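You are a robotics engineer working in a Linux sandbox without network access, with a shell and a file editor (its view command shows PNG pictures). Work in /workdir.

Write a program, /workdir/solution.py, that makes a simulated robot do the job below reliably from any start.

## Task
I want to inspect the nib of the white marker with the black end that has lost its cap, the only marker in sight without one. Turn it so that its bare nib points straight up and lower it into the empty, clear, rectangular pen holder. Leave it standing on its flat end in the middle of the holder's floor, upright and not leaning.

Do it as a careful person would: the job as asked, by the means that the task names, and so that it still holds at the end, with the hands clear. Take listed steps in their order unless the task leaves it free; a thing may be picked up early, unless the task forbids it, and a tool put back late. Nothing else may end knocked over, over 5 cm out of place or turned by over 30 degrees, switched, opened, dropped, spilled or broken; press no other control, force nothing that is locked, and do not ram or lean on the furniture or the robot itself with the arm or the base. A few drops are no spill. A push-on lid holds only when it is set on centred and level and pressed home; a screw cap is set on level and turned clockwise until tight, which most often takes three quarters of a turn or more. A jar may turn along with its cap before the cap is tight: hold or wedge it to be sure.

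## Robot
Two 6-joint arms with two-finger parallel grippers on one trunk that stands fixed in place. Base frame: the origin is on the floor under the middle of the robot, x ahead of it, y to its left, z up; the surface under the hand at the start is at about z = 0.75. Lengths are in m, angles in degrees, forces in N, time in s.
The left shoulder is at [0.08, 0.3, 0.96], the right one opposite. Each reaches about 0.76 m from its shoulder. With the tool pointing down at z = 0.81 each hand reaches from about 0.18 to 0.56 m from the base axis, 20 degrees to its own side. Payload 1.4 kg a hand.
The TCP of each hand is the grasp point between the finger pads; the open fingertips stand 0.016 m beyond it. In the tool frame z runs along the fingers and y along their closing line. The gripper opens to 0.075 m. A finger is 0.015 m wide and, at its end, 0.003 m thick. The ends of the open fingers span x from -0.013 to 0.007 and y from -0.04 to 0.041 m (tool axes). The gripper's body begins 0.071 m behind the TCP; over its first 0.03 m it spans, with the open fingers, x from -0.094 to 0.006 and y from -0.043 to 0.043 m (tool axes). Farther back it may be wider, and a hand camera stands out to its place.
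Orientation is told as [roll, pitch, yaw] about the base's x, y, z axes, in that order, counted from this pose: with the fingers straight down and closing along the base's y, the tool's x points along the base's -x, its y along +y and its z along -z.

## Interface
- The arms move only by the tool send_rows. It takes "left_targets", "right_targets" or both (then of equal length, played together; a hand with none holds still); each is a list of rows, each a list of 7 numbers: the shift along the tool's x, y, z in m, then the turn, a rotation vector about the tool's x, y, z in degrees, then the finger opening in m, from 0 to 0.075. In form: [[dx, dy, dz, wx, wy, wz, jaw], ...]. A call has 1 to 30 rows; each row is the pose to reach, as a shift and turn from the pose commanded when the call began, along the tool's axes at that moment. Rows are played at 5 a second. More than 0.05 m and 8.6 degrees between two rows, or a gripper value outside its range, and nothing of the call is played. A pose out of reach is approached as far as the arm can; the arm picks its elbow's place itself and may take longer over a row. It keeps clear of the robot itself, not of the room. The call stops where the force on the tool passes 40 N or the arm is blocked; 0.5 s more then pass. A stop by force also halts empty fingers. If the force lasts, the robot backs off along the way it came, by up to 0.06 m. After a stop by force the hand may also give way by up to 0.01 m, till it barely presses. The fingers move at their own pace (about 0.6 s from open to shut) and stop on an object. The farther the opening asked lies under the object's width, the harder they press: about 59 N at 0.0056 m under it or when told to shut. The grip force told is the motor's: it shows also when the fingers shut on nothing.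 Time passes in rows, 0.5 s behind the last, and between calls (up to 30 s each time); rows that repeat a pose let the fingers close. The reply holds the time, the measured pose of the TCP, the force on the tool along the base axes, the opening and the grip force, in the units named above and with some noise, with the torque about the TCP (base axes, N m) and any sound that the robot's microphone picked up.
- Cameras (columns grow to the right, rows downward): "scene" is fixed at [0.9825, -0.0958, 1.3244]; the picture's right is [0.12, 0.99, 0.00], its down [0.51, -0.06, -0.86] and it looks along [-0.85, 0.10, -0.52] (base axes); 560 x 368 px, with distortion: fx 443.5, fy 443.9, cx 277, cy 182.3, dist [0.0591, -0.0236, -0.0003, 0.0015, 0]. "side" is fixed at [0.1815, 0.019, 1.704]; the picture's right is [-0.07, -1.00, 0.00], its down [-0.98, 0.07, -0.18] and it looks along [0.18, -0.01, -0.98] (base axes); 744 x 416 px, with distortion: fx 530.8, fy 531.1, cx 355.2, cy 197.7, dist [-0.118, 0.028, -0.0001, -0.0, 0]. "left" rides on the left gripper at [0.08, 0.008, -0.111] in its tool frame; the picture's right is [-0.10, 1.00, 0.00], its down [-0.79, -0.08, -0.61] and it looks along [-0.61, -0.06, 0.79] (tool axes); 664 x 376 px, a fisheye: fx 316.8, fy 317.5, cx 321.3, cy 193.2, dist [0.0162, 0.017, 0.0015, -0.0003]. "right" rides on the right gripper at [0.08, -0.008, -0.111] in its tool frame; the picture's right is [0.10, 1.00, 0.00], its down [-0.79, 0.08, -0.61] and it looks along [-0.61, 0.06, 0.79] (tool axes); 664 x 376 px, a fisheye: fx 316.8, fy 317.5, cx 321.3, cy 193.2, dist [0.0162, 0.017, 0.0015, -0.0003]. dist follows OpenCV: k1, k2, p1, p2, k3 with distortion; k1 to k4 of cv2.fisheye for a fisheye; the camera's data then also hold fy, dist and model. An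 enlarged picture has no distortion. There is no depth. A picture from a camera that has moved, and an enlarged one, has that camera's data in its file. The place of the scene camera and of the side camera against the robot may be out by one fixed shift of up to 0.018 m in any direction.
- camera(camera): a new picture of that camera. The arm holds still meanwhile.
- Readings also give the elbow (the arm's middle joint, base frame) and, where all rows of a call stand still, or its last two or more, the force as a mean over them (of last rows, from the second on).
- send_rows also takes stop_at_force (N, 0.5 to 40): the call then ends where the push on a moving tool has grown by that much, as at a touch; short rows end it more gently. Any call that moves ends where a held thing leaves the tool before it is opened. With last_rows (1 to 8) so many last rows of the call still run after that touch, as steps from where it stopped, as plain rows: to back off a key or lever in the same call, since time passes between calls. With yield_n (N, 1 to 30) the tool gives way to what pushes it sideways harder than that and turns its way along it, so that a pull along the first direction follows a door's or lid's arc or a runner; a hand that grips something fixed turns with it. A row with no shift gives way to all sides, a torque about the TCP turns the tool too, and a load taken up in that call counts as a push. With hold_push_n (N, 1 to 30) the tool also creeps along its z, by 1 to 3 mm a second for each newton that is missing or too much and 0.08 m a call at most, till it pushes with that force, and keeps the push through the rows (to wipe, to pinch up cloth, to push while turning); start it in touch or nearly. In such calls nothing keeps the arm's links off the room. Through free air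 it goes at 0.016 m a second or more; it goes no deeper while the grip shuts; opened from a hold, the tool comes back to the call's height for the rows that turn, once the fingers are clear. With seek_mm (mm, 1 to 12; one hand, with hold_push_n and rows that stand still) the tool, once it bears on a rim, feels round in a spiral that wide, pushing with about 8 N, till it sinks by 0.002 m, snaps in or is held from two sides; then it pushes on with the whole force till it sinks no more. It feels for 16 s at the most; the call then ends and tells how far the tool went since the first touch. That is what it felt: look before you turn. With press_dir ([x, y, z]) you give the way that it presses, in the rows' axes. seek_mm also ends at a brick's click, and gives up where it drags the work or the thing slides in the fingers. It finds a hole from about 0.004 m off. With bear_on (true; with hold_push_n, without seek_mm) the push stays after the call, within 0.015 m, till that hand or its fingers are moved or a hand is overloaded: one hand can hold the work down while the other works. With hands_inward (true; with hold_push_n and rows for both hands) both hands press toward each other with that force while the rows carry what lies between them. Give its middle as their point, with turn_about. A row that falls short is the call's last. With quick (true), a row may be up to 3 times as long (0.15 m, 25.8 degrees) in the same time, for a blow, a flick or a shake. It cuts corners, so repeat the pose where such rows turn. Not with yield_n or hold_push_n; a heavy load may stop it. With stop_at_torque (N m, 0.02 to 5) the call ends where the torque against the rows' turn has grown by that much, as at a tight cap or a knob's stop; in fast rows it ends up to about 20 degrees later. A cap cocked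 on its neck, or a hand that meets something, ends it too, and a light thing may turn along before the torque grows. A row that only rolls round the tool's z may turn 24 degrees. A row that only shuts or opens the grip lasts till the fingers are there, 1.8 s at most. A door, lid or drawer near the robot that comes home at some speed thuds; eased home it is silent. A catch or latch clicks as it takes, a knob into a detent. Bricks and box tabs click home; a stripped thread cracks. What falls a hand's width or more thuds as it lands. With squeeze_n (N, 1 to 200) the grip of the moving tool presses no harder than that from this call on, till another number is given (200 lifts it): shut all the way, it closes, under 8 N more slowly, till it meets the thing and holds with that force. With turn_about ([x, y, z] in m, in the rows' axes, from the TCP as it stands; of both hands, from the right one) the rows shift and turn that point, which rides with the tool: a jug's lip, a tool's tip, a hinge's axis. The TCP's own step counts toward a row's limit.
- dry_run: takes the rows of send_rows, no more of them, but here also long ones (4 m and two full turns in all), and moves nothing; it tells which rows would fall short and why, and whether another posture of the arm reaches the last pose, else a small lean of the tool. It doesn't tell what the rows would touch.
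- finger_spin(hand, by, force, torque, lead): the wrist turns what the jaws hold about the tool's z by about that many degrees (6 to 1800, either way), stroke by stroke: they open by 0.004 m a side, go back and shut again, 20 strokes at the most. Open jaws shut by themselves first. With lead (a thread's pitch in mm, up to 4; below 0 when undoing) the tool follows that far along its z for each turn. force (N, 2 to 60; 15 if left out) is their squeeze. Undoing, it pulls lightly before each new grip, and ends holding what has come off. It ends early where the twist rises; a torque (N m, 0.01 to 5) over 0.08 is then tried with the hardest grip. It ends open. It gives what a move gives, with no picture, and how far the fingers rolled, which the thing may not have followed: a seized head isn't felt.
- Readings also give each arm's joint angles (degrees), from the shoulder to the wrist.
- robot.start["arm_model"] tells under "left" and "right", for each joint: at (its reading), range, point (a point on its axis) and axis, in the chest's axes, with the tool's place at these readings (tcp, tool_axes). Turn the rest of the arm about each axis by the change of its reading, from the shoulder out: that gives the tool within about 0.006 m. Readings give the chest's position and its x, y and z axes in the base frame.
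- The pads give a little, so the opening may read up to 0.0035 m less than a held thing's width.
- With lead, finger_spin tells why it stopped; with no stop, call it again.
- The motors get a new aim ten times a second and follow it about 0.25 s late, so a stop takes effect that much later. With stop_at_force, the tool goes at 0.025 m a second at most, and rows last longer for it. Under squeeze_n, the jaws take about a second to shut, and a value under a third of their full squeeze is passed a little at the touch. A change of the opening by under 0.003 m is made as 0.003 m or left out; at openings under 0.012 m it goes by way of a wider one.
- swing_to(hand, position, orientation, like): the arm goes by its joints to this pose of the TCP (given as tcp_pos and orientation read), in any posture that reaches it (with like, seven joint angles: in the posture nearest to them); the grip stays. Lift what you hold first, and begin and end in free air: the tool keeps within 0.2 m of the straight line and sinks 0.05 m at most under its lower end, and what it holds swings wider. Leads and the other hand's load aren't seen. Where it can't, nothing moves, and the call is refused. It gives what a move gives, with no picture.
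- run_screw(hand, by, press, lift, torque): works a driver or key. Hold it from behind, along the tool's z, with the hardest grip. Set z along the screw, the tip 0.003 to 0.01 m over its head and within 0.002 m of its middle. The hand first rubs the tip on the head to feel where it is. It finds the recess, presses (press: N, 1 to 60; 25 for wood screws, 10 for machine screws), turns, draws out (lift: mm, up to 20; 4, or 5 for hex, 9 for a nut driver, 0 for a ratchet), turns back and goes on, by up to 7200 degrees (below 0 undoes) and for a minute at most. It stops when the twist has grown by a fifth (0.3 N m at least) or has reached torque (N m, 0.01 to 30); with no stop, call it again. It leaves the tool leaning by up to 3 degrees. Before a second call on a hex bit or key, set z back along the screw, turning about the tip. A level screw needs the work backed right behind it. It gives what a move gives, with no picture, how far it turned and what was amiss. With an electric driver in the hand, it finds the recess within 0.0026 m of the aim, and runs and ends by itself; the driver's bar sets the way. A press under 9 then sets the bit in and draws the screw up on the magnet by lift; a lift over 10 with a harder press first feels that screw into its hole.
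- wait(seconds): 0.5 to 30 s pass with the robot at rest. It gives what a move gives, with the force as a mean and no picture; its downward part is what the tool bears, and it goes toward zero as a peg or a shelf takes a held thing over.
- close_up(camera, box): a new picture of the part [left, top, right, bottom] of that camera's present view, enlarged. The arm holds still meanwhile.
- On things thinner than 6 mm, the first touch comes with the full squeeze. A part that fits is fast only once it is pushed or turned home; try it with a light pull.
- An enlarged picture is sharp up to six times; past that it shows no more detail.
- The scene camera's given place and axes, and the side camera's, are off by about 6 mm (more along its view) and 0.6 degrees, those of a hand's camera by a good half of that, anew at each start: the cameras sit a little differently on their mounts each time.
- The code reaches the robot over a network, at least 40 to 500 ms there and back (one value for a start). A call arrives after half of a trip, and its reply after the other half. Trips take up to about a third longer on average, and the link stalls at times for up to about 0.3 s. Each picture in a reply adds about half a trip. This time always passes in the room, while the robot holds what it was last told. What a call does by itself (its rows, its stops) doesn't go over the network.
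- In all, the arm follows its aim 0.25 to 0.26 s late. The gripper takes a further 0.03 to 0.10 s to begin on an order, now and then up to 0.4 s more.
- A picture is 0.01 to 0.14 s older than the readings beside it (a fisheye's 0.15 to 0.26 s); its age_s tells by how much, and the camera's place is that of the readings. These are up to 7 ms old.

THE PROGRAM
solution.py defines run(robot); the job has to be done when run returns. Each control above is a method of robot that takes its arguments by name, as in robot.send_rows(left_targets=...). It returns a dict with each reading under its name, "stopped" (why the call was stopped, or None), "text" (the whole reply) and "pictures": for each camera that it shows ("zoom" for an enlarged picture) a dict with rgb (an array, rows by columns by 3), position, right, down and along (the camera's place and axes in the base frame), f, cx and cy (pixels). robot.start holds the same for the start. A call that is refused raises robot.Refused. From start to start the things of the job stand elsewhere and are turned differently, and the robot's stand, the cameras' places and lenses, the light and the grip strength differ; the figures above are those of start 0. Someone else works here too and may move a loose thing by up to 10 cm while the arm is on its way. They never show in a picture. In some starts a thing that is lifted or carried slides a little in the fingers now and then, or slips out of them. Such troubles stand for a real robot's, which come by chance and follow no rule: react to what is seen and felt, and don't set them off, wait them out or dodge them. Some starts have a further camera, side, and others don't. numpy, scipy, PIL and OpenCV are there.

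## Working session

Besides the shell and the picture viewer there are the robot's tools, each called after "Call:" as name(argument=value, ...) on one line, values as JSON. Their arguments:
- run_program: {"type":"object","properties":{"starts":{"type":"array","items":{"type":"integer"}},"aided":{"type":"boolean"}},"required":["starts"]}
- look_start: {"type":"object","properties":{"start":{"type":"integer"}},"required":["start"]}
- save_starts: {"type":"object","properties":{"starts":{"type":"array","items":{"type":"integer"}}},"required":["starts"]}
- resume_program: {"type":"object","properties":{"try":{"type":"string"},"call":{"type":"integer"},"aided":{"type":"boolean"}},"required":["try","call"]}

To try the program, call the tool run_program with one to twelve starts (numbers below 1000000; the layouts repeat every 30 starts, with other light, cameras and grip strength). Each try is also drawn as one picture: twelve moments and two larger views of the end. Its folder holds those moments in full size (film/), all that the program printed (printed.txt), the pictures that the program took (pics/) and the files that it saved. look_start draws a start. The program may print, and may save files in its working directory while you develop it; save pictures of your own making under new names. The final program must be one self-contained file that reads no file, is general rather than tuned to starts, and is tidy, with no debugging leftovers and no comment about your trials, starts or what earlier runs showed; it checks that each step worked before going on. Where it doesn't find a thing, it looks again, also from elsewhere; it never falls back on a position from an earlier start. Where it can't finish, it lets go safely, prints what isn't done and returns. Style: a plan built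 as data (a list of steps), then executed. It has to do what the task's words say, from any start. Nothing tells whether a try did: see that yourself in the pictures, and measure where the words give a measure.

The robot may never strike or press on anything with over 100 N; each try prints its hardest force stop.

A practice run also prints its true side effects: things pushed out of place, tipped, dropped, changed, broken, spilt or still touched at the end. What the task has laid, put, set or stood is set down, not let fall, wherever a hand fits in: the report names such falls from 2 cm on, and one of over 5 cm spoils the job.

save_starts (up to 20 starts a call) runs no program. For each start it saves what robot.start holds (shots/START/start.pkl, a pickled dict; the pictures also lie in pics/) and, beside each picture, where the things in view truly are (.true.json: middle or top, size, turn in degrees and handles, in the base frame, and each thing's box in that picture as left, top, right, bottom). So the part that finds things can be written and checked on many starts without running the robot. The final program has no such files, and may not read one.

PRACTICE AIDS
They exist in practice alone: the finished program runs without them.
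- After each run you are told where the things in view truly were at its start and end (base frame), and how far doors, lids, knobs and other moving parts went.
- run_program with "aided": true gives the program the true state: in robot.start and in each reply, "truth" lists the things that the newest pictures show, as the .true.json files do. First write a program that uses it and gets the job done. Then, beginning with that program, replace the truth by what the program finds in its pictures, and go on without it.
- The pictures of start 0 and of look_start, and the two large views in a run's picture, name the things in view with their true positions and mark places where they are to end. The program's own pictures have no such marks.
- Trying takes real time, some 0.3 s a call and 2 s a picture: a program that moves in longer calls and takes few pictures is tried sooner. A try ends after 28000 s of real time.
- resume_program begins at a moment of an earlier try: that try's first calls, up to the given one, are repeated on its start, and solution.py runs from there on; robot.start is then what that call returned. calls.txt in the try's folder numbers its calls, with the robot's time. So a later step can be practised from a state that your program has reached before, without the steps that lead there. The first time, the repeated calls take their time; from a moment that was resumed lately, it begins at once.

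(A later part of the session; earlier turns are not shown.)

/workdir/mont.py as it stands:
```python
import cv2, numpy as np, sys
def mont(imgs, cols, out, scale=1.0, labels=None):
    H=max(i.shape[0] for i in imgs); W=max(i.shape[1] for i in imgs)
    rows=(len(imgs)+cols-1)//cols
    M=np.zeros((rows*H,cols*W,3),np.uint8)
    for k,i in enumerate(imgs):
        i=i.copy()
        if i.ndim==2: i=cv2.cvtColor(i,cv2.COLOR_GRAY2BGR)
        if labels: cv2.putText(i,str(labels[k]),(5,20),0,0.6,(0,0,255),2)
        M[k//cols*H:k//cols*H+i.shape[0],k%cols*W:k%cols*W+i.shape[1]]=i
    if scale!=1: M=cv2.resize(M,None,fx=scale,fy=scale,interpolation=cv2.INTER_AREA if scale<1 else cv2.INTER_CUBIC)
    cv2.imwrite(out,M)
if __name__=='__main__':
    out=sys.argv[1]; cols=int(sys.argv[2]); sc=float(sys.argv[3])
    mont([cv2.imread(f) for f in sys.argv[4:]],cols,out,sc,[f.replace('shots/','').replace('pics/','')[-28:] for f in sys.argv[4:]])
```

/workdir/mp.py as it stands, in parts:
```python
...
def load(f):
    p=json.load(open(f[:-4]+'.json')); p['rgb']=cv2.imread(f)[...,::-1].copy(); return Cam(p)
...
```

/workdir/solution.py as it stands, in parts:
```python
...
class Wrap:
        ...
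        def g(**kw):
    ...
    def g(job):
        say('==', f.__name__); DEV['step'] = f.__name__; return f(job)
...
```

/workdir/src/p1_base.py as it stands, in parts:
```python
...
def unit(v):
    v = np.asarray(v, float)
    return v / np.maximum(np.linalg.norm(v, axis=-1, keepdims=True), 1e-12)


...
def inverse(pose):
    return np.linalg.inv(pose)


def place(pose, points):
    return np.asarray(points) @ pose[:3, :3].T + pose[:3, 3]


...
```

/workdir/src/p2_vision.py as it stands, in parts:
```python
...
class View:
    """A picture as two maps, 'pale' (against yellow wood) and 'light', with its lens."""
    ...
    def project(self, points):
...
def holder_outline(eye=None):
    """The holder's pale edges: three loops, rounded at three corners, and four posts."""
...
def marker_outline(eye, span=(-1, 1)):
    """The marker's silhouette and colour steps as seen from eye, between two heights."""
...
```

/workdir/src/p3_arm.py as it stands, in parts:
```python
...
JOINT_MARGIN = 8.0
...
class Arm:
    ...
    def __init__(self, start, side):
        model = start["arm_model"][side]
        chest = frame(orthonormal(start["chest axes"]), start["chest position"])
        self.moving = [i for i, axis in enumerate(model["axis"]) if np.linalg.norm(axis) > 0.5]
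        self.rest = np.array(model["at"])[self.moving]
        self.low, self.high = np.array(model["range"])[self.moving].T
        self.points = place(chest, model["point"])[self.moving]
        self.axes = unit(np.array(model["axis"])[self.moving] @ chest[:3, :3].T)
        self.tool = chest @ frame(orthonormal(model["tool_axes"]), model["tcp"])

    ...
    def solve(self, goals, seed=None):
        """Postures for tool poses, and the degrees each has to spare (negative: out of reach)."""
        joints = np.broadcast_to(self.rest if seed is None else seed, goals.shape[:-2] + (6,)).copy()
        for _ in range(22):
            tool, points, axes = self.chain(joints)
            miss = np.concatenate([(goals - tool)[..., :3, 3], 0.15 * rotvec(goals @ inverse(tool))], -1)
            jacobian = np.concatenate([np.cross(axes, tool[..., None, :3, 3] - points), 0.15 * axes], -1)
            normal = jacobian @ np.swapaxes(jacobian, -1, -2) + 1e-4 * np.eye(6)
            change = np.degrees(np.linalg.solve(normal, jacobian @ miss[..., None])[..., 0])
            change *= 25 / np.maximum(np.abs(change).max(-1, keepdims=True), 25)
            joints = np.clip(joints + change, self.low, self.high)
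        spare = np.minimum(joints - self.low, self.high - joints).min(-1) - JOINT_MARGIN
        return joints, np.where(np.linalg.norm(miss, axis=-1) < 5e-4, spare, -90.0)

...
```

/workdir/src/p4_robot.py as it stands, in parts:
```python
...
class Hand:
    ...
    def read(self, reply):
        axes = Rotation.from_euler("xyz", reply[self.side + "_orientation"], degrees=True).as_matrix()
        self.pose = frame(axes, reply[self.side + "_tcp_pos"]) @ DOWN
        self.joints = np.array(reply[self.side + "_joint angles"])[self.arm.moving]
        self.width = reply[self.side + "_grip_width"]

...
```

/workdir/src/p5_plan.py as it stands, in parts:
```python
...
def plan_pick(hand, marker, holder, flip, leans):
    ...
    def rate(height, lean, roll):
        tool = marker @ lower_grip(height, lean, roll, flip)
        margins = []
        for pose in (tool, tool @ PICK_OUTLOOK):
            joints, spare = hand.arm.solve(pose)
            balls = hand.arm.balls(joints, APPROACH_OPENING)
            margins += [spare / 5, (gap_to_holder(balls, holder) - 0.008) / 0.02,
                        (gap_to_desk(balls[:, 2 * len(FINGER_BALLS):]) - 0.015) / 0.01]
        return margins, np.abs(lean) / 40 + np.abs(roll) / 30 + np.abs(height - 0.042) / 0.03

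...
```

Call:
run_program(starts=[2,18], aided=true)

```text
start 2: the program ran to its end; ended at 134 s after 130 calls; force stops 0; side effects: none; picture: runs/014_start2/film.png
truly, at the start (base frame, m): black dry-wipe marker middle [0.457, 0.037, 0.758], turned -167.0 degrees; pen holder middle [0.436, -0.241, 0.801], turned -28.0 degrees; scale tare key middle [0.673, 0.285, 0.766], slid to -0.0 (shut 0.0, open 0.002); scale power key middle [0.688, 0.396, 0.766], slid to -0.0 (shut 0.0, open 0.002); charging pad middle [0.65, -0.535, 0.754], turned -90.0 degrees; desk scale middle [0.756, 0.33, 0.759], turned -98.0 degrees; exercise book's right page middle [0.757, -0.09, 0.754], its own corners [[0.644, -0.034, 0.752], [0.661, -0.171, 0.754], [0.87, -0.145, 0.753], [0.852, -0.008, 0.752]], 100% lying open; exercise book middle [0.757, -0.091, 0.752], turned -83.0 degrees; exercise book's left page middle [0.739, 0.049, 0.754], its own corners [[0.627, 0.104, 0.753], [0.644, -0.033, 0.752], [0.852, -0.006, 0.752], [0.835, 0.13, 0.756]], 100% lying open; exercise book cover middle [0.74, 0.047, 0.752], turned to 0.0 degrees (shut 180.0, open 0.0)
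truly, at the end (base frame, m): black dry-wipe marker middle [0.436, -0.241, 0.817], turned 151.0 degrees; pen holder middle [0.436, -0.241, 0.801], turned -28.0 degrees; scale tare key middle [0.673, 0.285, 0.766], slid to -0.0 (shut 0.0, open 0.002); scale power key middle [0.688, 0.396, 0.766], slid to -0.0 (shut 0.0, open 0.002); desk scale middle [0.756, 0.33, 0.759], turned -98.0 degrees; charging pad middle [0.65, -0.535, 0.754], turned -90.0 degrees
truly, parts that move: scale tare key slides from 0 (shut) to 2 (open) mm: -0 at the start, -0 to -0 on the way, -0 at the end; scale power key slides from 0 (shut) to 2 (open) mm: -0 at the start, -0 to -0 on the way, -0 at the end; exercise book cover turns from 180 (shut) to 0 (open) degrees: 0 at the start, 0 to 0 on the way, 0 at the end; controller back button slides from 0 (shut) to 2 (open) mm: -0 at the start, -0 to -0 on the way, -0 at the end
[134 c130] end TRUE mid [ 0. -0. 67.] tilt 0 hyaw -28.0 (c130)

start 18: the program ran to its end; ended at 133 s after 175 calls; force stops 0; side effects: dry marker is still touched; picture: runs/014_start18/film.png
truly, at the start (base frame, m): black dry-wipe marker middle [0.457, 0.087, 0.758], turned -167.0 degrees; pen holder middle [0.575, -0.017, 0.801], turned 81.0 degrees; scale tare key middle [0.673, 0.335, 0.766], slid to -0.0 (shut 0.0, open 0.002); charging pad middle [0.65, -0.485, 0.754], turned -90.0 degrees; scale power key middle [0.688, 0.446, 0.766], slid to -0.0 (shut 0.0, open 0.002); desk scale middle [0.756, 0.38, 0.759], turned -98.0 degrees; exercise book's left page middle [0.739, 0.099, 0.754], its own corners [[0.627, 0.154, 0.753], [0.644, 0.017, 0.752], [0.852, 0.044, 0.752], [0.835, 0.18, 0.756]], 100% lying open; exercise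 book cover middle [0.74, 0.097, 0.752], turned to 0.0 degrees (shut 180.0, open 0.0); charging pad lead middle [0.751, -0.528, 0.752]
truly, at the end (base frame, m): black dry-wipe marker middle [0.576, -0.018, 0.832], turned 56.0 degrees; pen holder middle [0.575, -0.017, 0.801], turned 81.0 degrees; exercise book's right page middle [0.757, -0.04, 0.754], its own corners [[0.644, 0.016, 0.752], [0.661, -0.121, 0.754], [0.87, -0.095, 0.753], [0.852, 0.042, 0.752]], 100% lying open; exercise book middle [0.757, -0.041, 0.752], turned -83.0 degrees; exercise book's left page middle [0.739, 0.099, 0.754], its own corners [[0.627, 0.154, 0.753], [0.644, 0.017, 0.752], [0.852, 0.044, 0.752], [0.835, 0.18, 0.756]], 100% lying open; exercise book cover middle [0.74, 0.097, 0.752], turned to 0.0 degrees (shut 180.0, open 0.0); scale tare key middle [0.673, 0.335, 0.766], slid to -0.0 (shut 0.0, open 0.002); red permanent marker cap middle [0.878, -0.059, 0.759], turned -76.0 degrees; red permanent marker middle [0.884, -0.114, 0.758], turned -76.0 degrees; blue big-tank marker cap middle [0.938, 0.02, 0.76], turned -76.0 degrees; controller back button middle [0.878, -0.237, 0.786], slid to -0.0 (shut 0.0, open 0.002); game controller middle [0.862, -0.237, 0.768], turned -90.0 degrees; desk scale middle [0.756, 0.38, 0.759], turned -98.0 degrees; blue big-tank marker middle [0.948, -0.032, 0.759], turned -76.0 degrees; thumb stick middle [0.906, -0.224, 0.793], turned to 0.0 degrees (shut 0.0, open 20.0); navy felt pen cap middle [0.953, 0.047, 0.755], turned -166.0 degrees
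truly, parts that move: scale tare key slides from 0 (shut) to 2 (open) mm: -0 at the start, -0 to -0 on the way, -0 at the end; scale power key slides from 0 (shut) to 2 (open) mm: -0 at the start, -0 to -0 on the way, -0 at the end; exercise book cover turns from 180 (shut) to 0 (open) degrees: 0 at the start, 0 to 0 on the way, 0 at the end; thumb stick turns from 0 (shut) to 20 (open) degrees: 0 at the start, 0 to 0 on the way, 0 at the end; controller back button slides from 0 (shut) to 2 (open) mm: -0 at the start, -0 to -0 on the way, -0 at the end; controller pairing button slides from 0 (shut) to 2 (open) mm: -0 at the start, -0 to -0 on the way, -0 at the end
lower the marker could not be lined up with the pen holder
[132 c175] end TRUE mid [-0.8 -1.1 82. ] tilt 1 hyaw 81.0 (c175)
```

```bash
cd /workdir/runs; sed -n '/== pick_up/,/== hand_over/p' 014_start2/dev.txt | grep -v "  fit" | cut -c1-330 | head -48; echo; sed -n '/== watch/,$p' 014_start18/dev.txt | grep -v "  fit\|  left \| scene \| right mid" | cut -c1-330 | head -32; tail -12 014_start18/dev.txt | cut -c1-300
```

```text
[0 c4] == pick_up
      want pos [444.8  32.  849.3] q [31.2 58.9 46.3 74.3 90.2 43.4] range [ 3.  30.1 46.3 61.4 90.2  4.2] [31.2 58.9 88.2 74.3 90.2 43.4]
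      DRY every row is in reach
    c6 left rows 12 pos [445.1  31.3 853.2] w 45.0 F [ 1.5 -0.6  1.6] q [31.2 58.1 46.9 73.9 90.1 43.3]
      want pos [479.2  34.  804.7] q [29.5 73.9 27.  78.3 91.2 41.2] range [29.5 61.9 27.  74.4 90.5 41.2] [30.8 73.9 43.1 78.3 91.2 42.8]
      DRY every row is in reach
    c9 left rows 5 pos [477.9  32.5 801.2] w 45.0 F [ 9.6 -5.1 -1.2] q [29.6 73.8 28.  77.5 91.  41.5]
      want pos [480.7  34.7 812.1] q [29.4 72.2 28.6 77.6 91.3 40.8] range [29.4 72.2 28.6 77.6 91.3 40.8] [29.4 72.2 28.6 77.6 91.3 40.8]
      DRY every row is in reach
    c11 left rows 2 pos [476.1  34.3 804.6] w 45.0 F [-1.4 -0.6 -1.5] q [29.6 72.2 30.5 76.7 91.1 41.1]
[11 c11]   settle left calls 4 miss [-3.3  1.1 -4. ] 0.9 lead [4.6 0.4 7.5]
      want pos [486.2  37.  791.5] q [28.8 72.6 32.4 72.7 91.1 40.5] range [28.8 72.3 30.8 72.7 91.1 40.5] [29.1 72.6 32.4 75.  91.2 40.7]
      DRY every row is in reach
    c14 left rows 3 pos [483.2  35.6 790.4] w 45.0 F [ 0.8 -0.8 -0.1] q [29.1 72.3 33.4 72.4 91.1 40.7]
      want pos [484.7  38.  785. ] q [28.7 73.3 32.5 72.5 90.9 40.6] range [28.7 73.3 32.5 72.5 90.9 40.6] [28.7 73.3 32.5 72.5 90.9 40.6]
      DRY every row is in reach
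    c16 left rows 2 pos [483.7  36.  786.1] w 45.0 F [ 4.3 -2.9 -0.1] q [29.  72.4 34.1 71.6 91.1 40.7]
[14 c16]   settle left calls 4 miss [ 2.1 -0.6  2.1] 0.7 lead [ 1.   2.  -1.1]
      want pos [483.6  39.2 767.2] q [28.4 77.5 28.4 73.9 90.  40.3] range [28.4 75.3 28.4 73.1 90.  40.3] [28.5 77.5 30.7 73.9 90.5 40.5]
      DRY every row is in reach
    c19 left rows 3 pos [484.4  37.9 770.8] w 45.0 F [-9.   4.7  1.4] q [28.5 76.6 29.4 73.4 90.2 40.3]
      want pos [481.8  38.5 764.7] q [28.5 77.2 29.6 73.2 90.1 40.4] range [28.5 77.2 29.6 73.2 90.1 40.4] [28.5 77.2 29.6 73.2 90.1 40.4]
      DRY every row is in reach
    c21 left rows 2 pos [483.   37.1 767.7] w 45.0 F [-7.   2.9  2.3] q [28.6 76.8 29.7 73.1 90.2 40.4]
[16 c21]   settle left calls 4 miss [ 0.4 -0.1 -0.6] 0.1 lead [-1.2  1.4 -3. ]
      want pos [481.8  38.5 764.7] q [28.5 77.2 29.6 73.2 90.1 40.4] range [28.5 77.2 29.6 73.2 90.1 40.4] [28.5 77.2 29.6 73.2 90.1 40.4]
      DRY every row is in reach
    c24 left rows 6 pos [484.   37.3 767.7] w 16.0 F [ 3.4 -1.9  2.2] q [28.5 76.8 29.6 73.  90.1 40.4]
      want pos [481.8  38.5 814.7] q [28.5 79.4 13.8 86.6 90.1 40.4] range [28.5 76.8 13.8 74.8 90.1 40.4] [28.5 80.1 28.3 86.6 90.1 40.4]
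      DRY every row is in reach
    c26 left rows 7 pos [479.8  39.8 809.8] w 16.0 F [-2.1  1.6 -0.4] q [28.5 76.2 21.5 82.5 90.1 40.3]
[22 c26] == turn_upright
[22 c27] held left foot [-39.9  -0.5  10.9] axis [100.    0.5   1.2] w 16.0
      want pos [ 430.  -299.9 1052.9] q [-0.  5. 85. 60. 90. -0.] range [-0.   5.  85.  59.9 89.7 -0.3] [ 0.2 23.2 91.9 60.  90.  -0. ]
      DRY every row is in reach
    c29 right rows 8 pos [ 430.1 -300.2 1046.2] w 75.0 F [-0.4  0.8 -2.3] q [-0.1  5.5 85.7 59.7 89.9 -0.1]
      want pos [445.1 181.6 846.1] q [ -5.3  36.9 110.3  30.3  41.7  95.6] range [-5.3 36.9 15.9 30.3 41.7 41.7] [ 27.2  77.5 110.3  81.4  88.3  95.6]
      DRY every row is in reach
    c31 left rows 19 pos [443.  181.  839.1] w 16.0 F [ 2.6  0.5 -2. ] q [ -5.   37.7 110.3  30.2  42.5  95.3]
[32 c31] == hand_over

[53 c48] == watch_holder
[53 c49] held right foot [52.6 -1.  83.2] axis [-59.6   1.  -80.3] w 16.0
      want pos [576.4 -26.4 975.2] q [28.2 56.8 26.2 60.6 91.8  3.4] range [ 28.2  39.9  26.2 -28.9  52.1   3.4] [35.3 57.  91.6 60.6 94.5  9.5]
      DRY every row is in reach
    c51 right rows 19 pos [575.8 -25.7 975.9] w 15.8 F [-9.9 -3.1 -3.1] q [28.3 56.2 27.3 59.8 91.9  3.5]
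      want pos [534.  100.1 907.9] q [ 16.5  33.3  84.2  29.8  59.3 -47.1] range [  1.4   7.5  84.2  29.8  59.3 -47.1] [16.5 33.3 84.9 57.4 87.3 -4.1]
      DRY every row is in reach
    c53 left rows 13 pos [533.6 103.7 912.7] w 75.0 F [-1.2  1.1  1.2] q [ 16.2  32.6  84.2  30.3  59.7 -46.8]
[62 c58] sight foot [ -1.7  -1.6 131.6] (pred [  0.   0. 127.]) mid [ -2.1   1.4 192.5] axis [-0.4  2.8] (pred [0. 0.]) TRUE mid [ -4.3   1.3 197. ] tilt 3 hyaw 81.0 (c58)
[62 c58] == lower
      want pos [579.9 -24.5 970.7] q [27.8 61.7 17.4 65.5 90.5  3.9] range [27.8 61.7 17.4 65.5 90.5  3.9] [27.8 61.7 17.4 65.5 90.5  3.9]
      DRY right hand would fall short: row 1, 2 (row 1: the arm can't take that pose from this posture; short by 0.004 m and 2.0 degrees; no clear posture reaches the last pose from here; it does with the tool turned by [12.0, -6.0, 6.0] degrees about the base axes)
    c60 right rows 2 pos [575.3 -25.5 975.2] w 15.8 F [-3.1 -2.2 -0.3] q [28.2 60.8 17.9 65.5 91.5  3.5]
      right hand out of reach, approached as far as the arm can: row 1 (row 1: the arm can't take that pose from this posture; short by 0.004 m and 2.0 degrees)
      want pos [583.9 -22.9 966.9] q [27.4 57.2 27.8 60.9 89.5  4.3] range [27.4 57.2 27.8 60.9 89.5  4.3] [27.4 57.2 27.8 60.9 89.5  4.3]
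      DRY right hand would fall short: row 1, 2 (row 1: the arm can't take that pose from this posture; short by 0.005 m and 2.0 degrees; no clear posture reaches the last pose from here; it does with the tool turned by [12.0, -6.0, 6.0] degrees about the base axes)
    c62 right rows 2 pos [575.4 -25.9 971.3] w 15.8 F [1.7 1.5 0.6] q [28.2 61.  18.3 65.3 91.5  3.5]
      right hand out of reach, approached as far as the arm can: row 1 (row 1: the arm can't take that pose from this posture; short by 0.006 m and 2.0 degrees)
      want pos [587.7 -20.8 966.9] q [27.1 57.8 27.  61.7 88.5  4.7] range [27.1 57.8 27.  61.7 88.5  4.7] [27.1 57.8 27.  61.7 88.5  4.7]
      DRY right hand would fall short: row 1, 2 (row 1: the arm can't take that pose from this posture; short by 0.005 m and 1.0 degrees; no clear posture reaches the last pose from here; it does with the tool turned by [12.0, -6.0, 6.0] degrees about the base axes)
    c64 right rows 2 pos [577.8 -24.7 981.2] w 15.8 F [-5.1 -1.7  1.2] q [28.1 60.3 17.8 64.8 91.2  3.5]
      right hand out of reach, approached as far as the arm can: row 1 (row 1: the arm can't take that pose from this posture; short by 0.005 m and 1.0 degrees)
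      want pos [585.2 -21.5 962.2] q [27.3 58.2 27.  62.1 88.9  4.7] range [27.3 58.2 27.  62.1 88.9  4.7] [27.3 58.2 27.  62.1 88.9  4.7]
      DRY every row is in reach
    c66 right rows 2 pos [574.1 -26.5 960.5] w 15.8 F [4. 2. 0.] q [28.1 61.9 18.6 65.6 91.3  3.7]
      want pos [590.  -19.1 973.1] q [27.1 57.4 27.  62.  88.2  4.9] range [27.1 57.4 27.  62.  88.2  4.8] [27.2 57.8 27.  62.1 88.6  4.9]
      DRY right hand would fall short: row 2, 3 (row 2: the arm can't take that pose from this posture; short by 0.008 m and 0.0 degrees; no clear posture reaches the last pose from here; it does with the tool turned by [12.0, -6.0, 6.0] degrees about the base axes)
    c68 right rows 3 pos [574.4 -26.2 977.4] w 15.8 F [-6.2 -3.2 -0.1] q [28.1 60.5 18.  65.8 91.3  3.7]
      right hand out of reach, approached as far as the arm can: row 2 (row 2: the arm can't take that pose from this posture; short by 0.008 m and 0.0 degrees)
[74 c68]   settle right calls 10 miss [-5.  -2.4  5.9] 1.7 lead [15.6  7.1 -4.3]
[74 c71]     right None
[74 c71] sight foot [  0.7   2.9 130.8] (pred [ -2.5   1.7 133. ]) mid [  2.5   4.3 191.8] axis [1.6 1.3] (pred [-0.4  1.7]) TRUE mid [ -2.   -0.3 202. ] tilt 3 hyaw 81.0 (c71)
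[132 c172]   settle right calls 10 miss [ 0.7 -0.5  4.3] 1.3 lead [ 5.1  9.6 -1.4]
      fit c173 left H sup 0.74 seen 1.00 moved [0.5 1.3 0.3] [-0.1 -0.  -0.2] t 0.2
      fit c173 left B sup 0.67 seen 1.00 moved [ 0.1 -1.  -0.3] [-1.5 -0.2  0. ] t 0.1 nib 0.00 foot 0.67
[132 c173]     left mid [-0.5 -1.6 79.2] axis [1.2 1.7] sd [3.4 2.1 2.5 2.8 1.6]
      fit c174 scene H sup 0.77 seen 1.00 moved [ 0.  -2.1  2.2] [-0.2 -0.4 -0.1] t 0.2
      fit c174 scene B sup 0.76 seen 1.00 moved [ 0.3  1.1 -1.5] [ 1.6 -0.1  0. ] t 0.1 nib 0.00 foot 0.66
[132 c174]     scene mid [ 0.1 -1.8 78. ] axis [-1.8  1.2] sd [3.3 0.6 4.1 2.8 0.5]
      fit c175 right H sup 0.60 seen 0.89 moved [-7.2 -2.7  1.7] [ 0.8 -1.1 -1.6] t 0.2
      fit c175 right M sup 0.62 seen 1.00 moved [-0.4 -0.1 -2.3] [-1.3  2.8 -0. ] t 0.1 nib 0.95 foot 0.47
[132 c175]     right mid [ 3.9 -8.2 75.6] axis [ 2.6 -2.1] sd [0.7 0.8 0.7 1.  1.3]
[132 c175] sight foot [-0.2 -3.  18.8] (pred [-0.  -2.9 18.4]) mid [-0.2 -1.7 79.8] axis [-0.1  1.2] (pred [-0.2  1.3]) TRUE mid [-0.8 -1.1 82. ] tilt 1 hyaw 81.0 (c175)
[132 c175] end TRUE mid [-0.8 -1.1 82. ] tilt 1 hyaw 81.0 (c175)
```

```bash
cd /workdir && python3 - <<'E'
import json,glob
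for t in json.load(open(glob.glob('shots/0/pics/*side.true.json')[0]))['things']:
    if 'marker' in t['name'] or 'holder' in t['name']: print(t)
E
python3 - <<'E'
s=open('/workdir/src/p3_arm.py').read()
s=s.replace('''        spare = np.minimum(joints - self.low, self.high - joints).min(-1) - JOINT_MARGIN
''','''        slack = self.stretch - np.linalg.norm(points[..., 3, :] - points[..., 1, :], axis=-1)
        spare = np.minimum(np.minimum(joints - self.low, self.high - joints).min(-1) - JOINT_MARGIN, slack / 0.003 - 3)
''').replace('''        self.tool = chest @''','''        self.stretch = np.linalg.norm(np.diff(self.points[1:4], axis=0), axis=1).sum()
        self.tool = chest @''')
open('/workdir/src/p3_arm.py','w').write(s)
s=open('/workdir/src/p5_plan.py').read()
s=s.replace("margins += [spare / 5, (gap_to_holder","margins += [spare / 8, (gap_to_holder")
open('/workdir/src/p5_plan.py','w').write(s)
E
cd /workdir; python3 t1.py $(seq 0 29) | grep -v "^ *view" | cut -c1-130 | awk '{printf "%s%s", $0, (NR%3?"":"\n")}' | sed 's/mount.*slant/slant/; s/  */ /g' | cut -c1-240
```

```text
{'name': 'black dry-wipe marker', 'centre': [0.457, 0.087, 0.758], 'size': [0.017, 0.017, 0.128], 'yaw': -167.0, 'tilt': 90, 'foot_top_z': [0.75, 0.767], 'box': [295, 117, 317, 183]}
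{'name': 'pen holder', 'centre': [0.388, -0.131, 0.801], 'size': [0.084, 0.055, 0.102], 'yaw': -145.0, 'tilt': 0, 'foot_top_z': [0.75, 0.852], 'box': [403, 141, 463, 206]}
0 M [0.52 0.1 ] H [ 0.39 -0.13] -145.0 slant,facing 36 25 pick z [-0. -0. -1.] s 0.042 [23. 64. 56. 61. 90. 36.] over [0.48 0.11 0.9 ] [-0.09 -0.37 0.93] [ 0. 49. 93. 36. 21. 87.] [ 33. 48. 58. 43. 41. -65.] gap 0.037
1 M [0.47 0.15] H [ 0.51 -0.05] -47.0 slant,facing 36 25 pick z [-0. -0. -1.] s 0.042 [20. 48. 86. 46. 90. 33.] over [0.48 0.13 0.87] [-0.35 -0.63 0.69] [ 1. 49. 81. 52. 43. 69.] [ 48. 32. 108. -21. 114. 64.] gap 0.039
2 M [0.52 0.05] H [ 0.44 -0.24] -28.0 slant,facing 36 25 pick z [ 0.1 0.01 -1. ] s 0.044 [30. 63. 55. 57. 93. 43.] over [0.48 0.16 0.9 ] [-0.11 -0.29 0.95] [-6. 46. 98. 34. 22. 84.] [45. 41. 74. 13. 84. 5.] gap 0.034
3 M [0.47 0.1 ] H [ 0.47 -0.2 ] -3.0 slant,facing 36 24 pick z [-0. -0. -1.] s 0.042 [26. 52. 78. 50. 90. 39.] over [0.45 0.06 0.85] [-0.07 -0.67 0.74] [ 9. 43. 98. 33. 43. 97.] [ 36. 25. 119. -21. 87. 52.] gap 0.04
4 M [0.52 0.05] H [ 0.39 -0.09] -96.0 slant,facing 36 25 pick z [ 0.1 0.02 -0.99] s 0.044 [30. 63. 55. 57. 94. 43.] over [0.46 0.11 0.85] [-0.04 -0.61 0.79] [ 3. 49. 87. 52. 44. 83.] [ 41. 32. 106. -15. 88. 44.] gap 0.034
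5 M [0.52 0.05] H [ 0.49 -0.14] -25.0 slant,facing 36 25 pick z [ 0.11 0.03 -0.99] s 0.044 [30. 63. 56. 56. 95. 43.] over [0.46 0.11 0.85] [-0.09 -0.62 0.78] [ 3. 38. 106. 26. 46. 95.] [ 42. 32. 108. -17. 93. 49.] gap 0.035
6 M [0.52 0.05] H [ 0.47 -0.07] -34.0 slant,facing 36 25 pick z [ 0.05 -0.08 -1. ] s 0.043 [28. 64. 55. 56. 87. 41.] over [0.5 0.15 0.89] [-0.17 -0.45 0.88] [-5. 51. 84. 47. 28. 76.] [ 41. 38. 88. -10. 76. 3.] gap 0.037
7 M [0.57 0.1 ] H [ 0.48 -0.13] -120.0 slant,facing 36 25 pick z [ 0.21 0.05 -0.98] s 0.045 [24. 63. 55. 52. 97. 36.] over [0.45 0.12 0.85] [-0.04 -0.58 0.82] [ 3. 43. 95. 45. 48. 87.] [ 44. 32. 101. -3. 96. 54.] gap 0.032
8 M [0.52 0.15] H [ 0.39 -0.11] 44.0 slant,facing 36 26 pick z [-0. -0. -1.] s 0.042 [18. 58. 66. 56. 90. 31.] over [0.48 0.11 0.9 ] [-0.09 -0.37 0.93] [ 0. 48. 93. 36. 21. 88.] [ 33. 48. 58. 43. 41. -65.] gap 0.037
9 M [0.52 0.1 ] H [ 0.51 -0.03] -43.0 slant,facing 36 25 pick z [ 0.01 -0.03 -1. ] s 0.042 [23. 62. 59. 58. 88. 36.] over [0.48 0.13 0.91] [-0.18 -0.41 0.89] [-3. 46. 95. 34. 24. 84.] [ 47. 35. 84. 8. 105. 39.] gap 0.04
10 M [0.52 0.1 ] H [ 0.48 -0.17] -29.0 slant,facing 36 25 pick z [-0. -0. -1.] s 0.042 [23. 64. 56. 61. 90. 36.] over [0.48 0.15 0.87] [-0.23 -0.57 0.79] [-5. 47. 92. 40. 35. 74.] [ 46. 36. 103. -26. 95. 31.] gap 0.038
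11 M [0.47 0.15] H [ 0.42 -0.12] 142.0 slant,facing 36 25 pick z [-0. -0. -1.] s 0.042 [20. 48. 86. 46. 90. 33.] over [0.48 0.11 0.9 ] [-0.09 -0.37 0.93] [ 0. 49. 92. 37. 21. 87.] [ 33. 48. 58. 43. 41. -65.] gap 0.037
12 M [0.47 0.1 ] H [ 0.47 -0. ] 142.0 slant,facing 36 25 pick z [ 0.05 -0.17 -0.98] s 0.042 [23. 46. 90. 38. 82. 36.] over [0.47 0.12 0.9 ] [-0.04 -0.57 0.82] [-1. 39. 99. 38. 35. 92.] [ 38. 31. 99. -13. 74. 21.] gap 0.038
13 M [0.52 0.05] H [ 0.43 -0.15] -173.0 slant,facing 36 25 pick z [ 0.1 0.01 -1. ] s 0.044 [30. 63. 55. 57. 93. 43.] over [0.46 0.1 0.85] [-0.02 -0.63 0.77] [ 5. 38. 106. 25. 46. 101.] [ 39. 31. 108. -13. 87. 48.] gap 0.036
14 M [0.57 0.05] H [ 0.52 -0.07] 83.0 slant,facing 36 25 pick z [ 0.24 -0.08 -0.97] s 0.046 [27. 63. 55. 47. 92. 40.] over [0.46 0.11 0.85] [-0.08 -0.58 0.81] [ 4. 42. 95. 42. 48. 89.] [ 43. 31. 105. -10. 95. 49.] gap 0.032
15 M [0.57 0.15] H [ 0.48 -0.1 ] -90.0 slant,facing 36 25 pick z [ 0.13 0.03 -0.99] s 0.044 [18. 63. 55. 55. 94. 30.] over [0.47 0.16 0.85] [-0.06 -0.6 0.8 ] [-4. 50. 83. 55. 45. 77.] [ 38. 43. 96. -28. 61. 3.] gap 0.035
16 M [0.52 0.1 ] H [ 0.49 -0.05] -55.0 slant,facing 36 25 pick z [-0. -0. -1.] s 0.042 [23. 64. 56. 61. 90. 36.] over [0.48 0.11 0.9 ] [-0.09 -0.37 0.93] [ 0. 49. 93. 36. 21. 88.] [ 33. 48. 58. 43. 41. -65.] gap 0.037
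17 M [0.57 0.1 ] H [ 0.49 -0.04] 31.0 slant,facing 36 25 pick z [ 0.21 0.05 -0.98] s 0.045 [24. 63. 55. 51. 97. 36.] over [0.45 0.12 0.85] [-0.06 -0.55 0.83] [ 2. 34. 115. 16. 47. 101.] [ 44. 32. 104. -11. 93. 42.] gap 0.032
18 M [0.52 0.1 ] H [ 0.57 -0.02] 81.0 slant,facing 44 25 pick z [ 0. -0. -1.] s 0.042 [24. 63. 57. 60. 90. 37.] over [0.48 0.15 0.87] [-0.23 -0.57 0.79] [-5. 46. 93. 40. 35. 75.] [ 48. 37. 109. -39. 101. 31.] gap 0.039
19 M [0.47 0.1 ] H [ 0.49 -0.23] 22.0 slant,facing 36 25 pick z [-0. -0. -1.] s 0.042 [26. 52. 78. 50. 90. 39.] over [0.47 0.14 0.89] [ 0.06 -0.46 0.88] [-3. 47. 94. 44. 28. 87.] [42. 40. 76. 17. 89. 38.] gap 0.039
20 M [0.57 0.1 ] H [ 0.43 -0.13] 89.0 slant,facing 36 25 pick z [ 0.21 0.05 -0.98] s 0.045 [24. 63. 55. 51. 97. 36.] over [0.45 0.12 0.85] [-0.04 -0.58 0.82] [ 3. 43. 95. 45. 48. 87.] [ 44. 32. 101. -3. 96. 54.] gap 0.032
21 M [0.52 0.15] H [ 0.49 -0. ] 95.0 slant,facing 36 25 pick z [-0. -0. -1.] s 0.042 [18. 58. 66. 56. 90. 31.] over [0.48 0.12 0.9 ] [ 0.07 -0.57 0.82] [ 0. 41. 96. 39. 35. 98.] [41. 44. 61. 41. 95. 72.] gap 0.038
22 M [0.52 0.1 ] H [ 0.39 -0.17] -86.0 slant,facing 36 25 pick z [-0. -0. -1.] s 0.042 [23. 64. 56. 61. 90. 36.] over [0.48 0.15 0.87] [-0.23 -0.57 0.79] [-5. 47. 92. 40. 35. 74.] [ 46. 36. 103. -26. 95. 31.] gap 0.038
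23 M [0.52 0.1 ] H [ 0.49 -0.06] -168.0 slant,facing 36 25 pick z [-0. -0. -1.] s 0.042 [23. 64. 56. 61. 90. 36.] over [0.48 0.11 0.9 ] [-0.09 -0.37 0.93] [ 0. 49. 93. 36. 21. 88.] [ 33. 48. 58. 43. 41. -65.] gap 0.037
24 M [0.57 0.05] H [ 0.48 -0.22] 19.0 slant,facing 36 25 pick z [ 0.32 0.07 -0.94] s 0.047 [ 30. 63. 56. 47. 103. 42.] over [0.48 0.02 0.86] [-0.56 -0.25 0.79] [14. 52. 79. 32. 43. 75.] [ 35. 23. 127. -36. 74. -37.] gap 0.032
25 M [0.52 0.1 ] H [ 0.51 -0.06] 136.0 slant,facing 36 26 pick z [-0. -0. -1.] s 0.042 [23. 64. 56. 61. 90. 36.] over [0.48 0.13 0.87] [-0.35 -0.63 0.69] [ 0. 49. 81. 52. 43. 69.] [ 48. 32. 108. -21. 113. 64.] gap 0.039
26 M [0.52 0.1 ] H [ 0.46 -0.19] 68.0 slant,facing 36 25 pick z [-0. -0. -1.] s 0.042 [23. 64. 56. 61. 90. 36.] over [0.48 0.15 0.87] [-0.23 -0.57 0.79] [-5. 47. 92. 40. 35. 74.] [ 46. 36. 103. -26. 95. 31.] gap 0.038
27 M [0.52 0.05] H [ 0.47 -0.17] -59.0 slant,facing 36 25 pick z [ 0.11 0.03 -0.99] s 0.044 [30. 63. 56. 56. 95. 43.] over [0.46 0.11 0.85] [-0.09 -0.62 0.78] [ 3. 38. 106. 26. 46. 95.] [ 42. 32. 108. -17. 93. 49.] gap 0.035
28 M [0.57 0.15] H [ 0.45 -0.1 ] -86.0 slant,facing 36 25 pick z [ 0.13 0.03 -0.99] s 0.044 [18. 63. 55. 55. 94. 30.] over [0.47 0.16 0.86] [-0.04 -0.56 0.83] [-5. 45. 95. 42. 41. 84.] [ 39. 42. 95. -21. 64. 6.] gap 0.034
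29 M [0.52 0.1 ] H [ 0.48 -0.14] 85.0 slant,facing 36 24 pick z [-0. -0. -1.] s 0.042 [23. 64. 56. 61. 90. 36.] over [0.48 0.11 0.9 ] [-0.09 -0.37 0.93] [ 0. 49. 93. 36. 21. 88.] [ 33. 48. 58. 43. 41. -65.] gap 0.037
```

```bash
cd /workdir && cat > t3.py <<'E'
# unwrap marker pictures into (z, lateral) coordinates of the fitted pose
exec(''.join(open(f'src/{p}.py').read() for p in('p1_base','p2_vision')))
import pickle,sys
from mont import mont
out=[]
for run,ns in (('014_start2',(7,27)),('014_start18',(7,)),('013_start0',(6,)),('013_start0',(34,55,68))):
    F=pickle.load(open(f'runs/{run}/fits.pkl','rb'))
    for f in F:
        if f['kind']!='M' or f['n'] not in ns: continue
        im=cv2.imread(f"runs/{run}/z{f['n']:03d}.png"); v=View(dict(f['pic'],rgb=im[...,::-1])); v.eye=f['eye']
        e=place(inverse(f['pose']),v.eye); ac=np.cross(Z,unit([e[0],e[1],0]))
        zz,ll=np.meshgrid(np.arange(-8,138,.1),np.arange(-11,11,.1))
        P=place(f['pose'],(zz[...,None]*Z+ll[...,None]*ac)/1000); u=v.project(P).astype(np.float32)
        r=cv2.remap(im,u[...,0],u[...,1],cv2.INTER_CUBIC)
        o=marker_outline(e); d=o.points-e; n=np.cross(ac,Z); t=-(e@n)/(d@n); q=(e+d*t[:,None])*1000
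        for p in q: cv2.circle(r,(int((p[2]+8)*10),int((p@ac+11)*10)),2,(0,0,255),-1)
        out.append(r); print(run,f['n'],f['cam'],(e*1000).round())
mont(out,1,'view/a.png')
E
python3 t3.py
```

```text
014_start2 7 left [211.  14. 154.]
014_start2 27 left [126.   9. 118.]
014_start18 7 left [205.  10. 157.]
013_start0 6 left [215.  32. 160.]
013_start0 34 right [-134.   -9.  140.]
013_start0 55 right [-136.   -9.  137.]
013_start0 68 right [-137.   -9.  136.]
```

View /workdir/view/a.png

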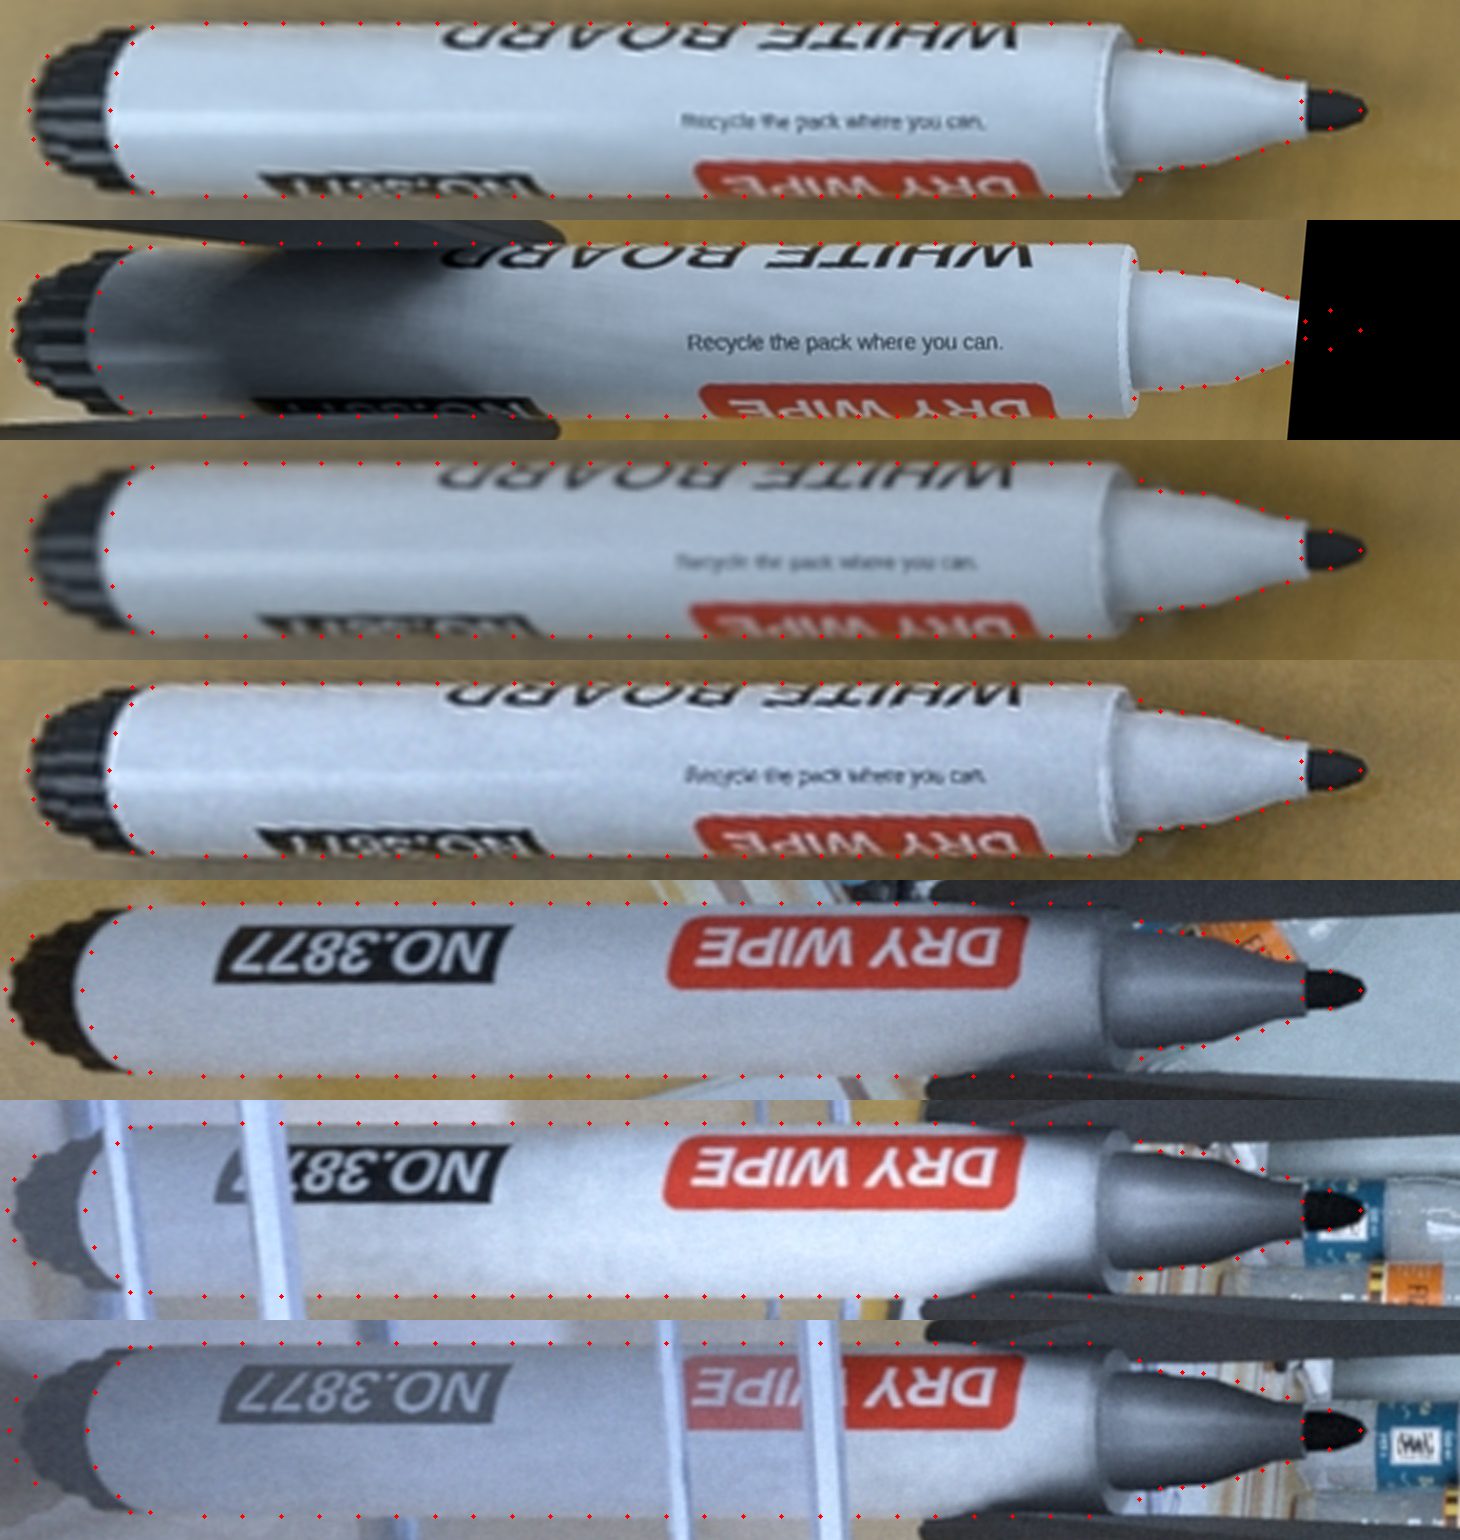

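```bash
cd /workdir && cat > t4.py <<'E'
exec(''.join(open(f'src/{p}.py').read() for p in('p1_base','p2_vision')))
import pickle,sys
from mont import mont
np.set_printoptions(precision=1,suppress=True,linewidth=200)
out=[]
for run in ('013_start0','014_start2','014_start18'):
    F=pickle.load(open(f'runs/{run}/fits.pkl','rb'))
    R=[f for f in F if f['step']=='lower' and f['cam']=='right' and f['kind']=='H']
    f=R[-1]; m=[g for g in F if g['n']==f['n'] and g['kind']=='M'][0]
    print(f['truth']['black dry-wipe marker'], f['pic'])
    im=cv2.imread(f"runs/{run}/z{f['n']:03d}.png"); v=View(dict(f['pic'],rgb=im[...,::-1])); v.eye=f['eye']
    im=cv2.resize(im,None,fx=1.5,fy=1.5,interpolation=cv2.INTER_CUBIC)
    for u in v.project(place(f['pose'],holder_outline().points)): cv2.circle(im,(int((u[0]*1.5+.25)*16),int((u[1]*1.5+.25)*16)),24,(0,0,255),-1,cv2.LINE_AA,4)
    out.append(im[:800,180:820])
mont(out,3,'view/a.png')
E
python3 t4.py
```

```text
{'name': 'black dry-wipe marker', 'centre': [0.388, -0.13, 0.819], 'size': [0.017, 0.017, 0.128], 'yaw': 113.0, 'tilt': 1, 'foot_top_z': [0.755, 0.883], 'n': 68} {'position': array([ 0.3, -0.2,  0.9]), 'right': array([-0.5,  0.9, -0.1]), 'down': array([0.2, 0.2, 1. ]), 'along': array([ 0.8,  0.4, -0.3]), 'f': 576.0, 'cx': 347.1, 'cy': 444.0, 'age_s': 0.17}
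{'name': 'black dry-wipe marker', 'centre': [0.436, -0.241, 0.821], 'size': [0.017, 0.017, 0.128], 'yaw': 151.0, 'tilt': 0, 'foot_top_z': [0.756, 0.885], 'n': 120} {'position': array([ 0.3, -0.3,  0.9]), 'right': array([-0.5,  0.9, -0.1]), 'down': array([0.2, 0.2, 1. ]), 'along': array([ 0.8,  0.4, -0.3]), 'f': 567.2, 'cx': 328.8, 'cy': 437.8, 'age_s': 0.188}
{'name': 'black dry-wipe marker', 'centre': [0.576, -0.018, 0.832], 'size': [0.017, 0.017, 0.128], 'yaw': 56.0, 'tilt': 1, 'foot_top_z': [0.768, 0.897], 'n': 175} {'position': array([ 0.5, -0.1,  0.9]), 'right': array([-0.5,  0.9, -0.1]), 'down': array([0.2, 0.2, 1. ]), 'along': array([ 0.8,  0.4, -0.3]), 'f': 537.5, 'cx': 338.9, 'cy': 417.5, 'age_s': 0.237}
```

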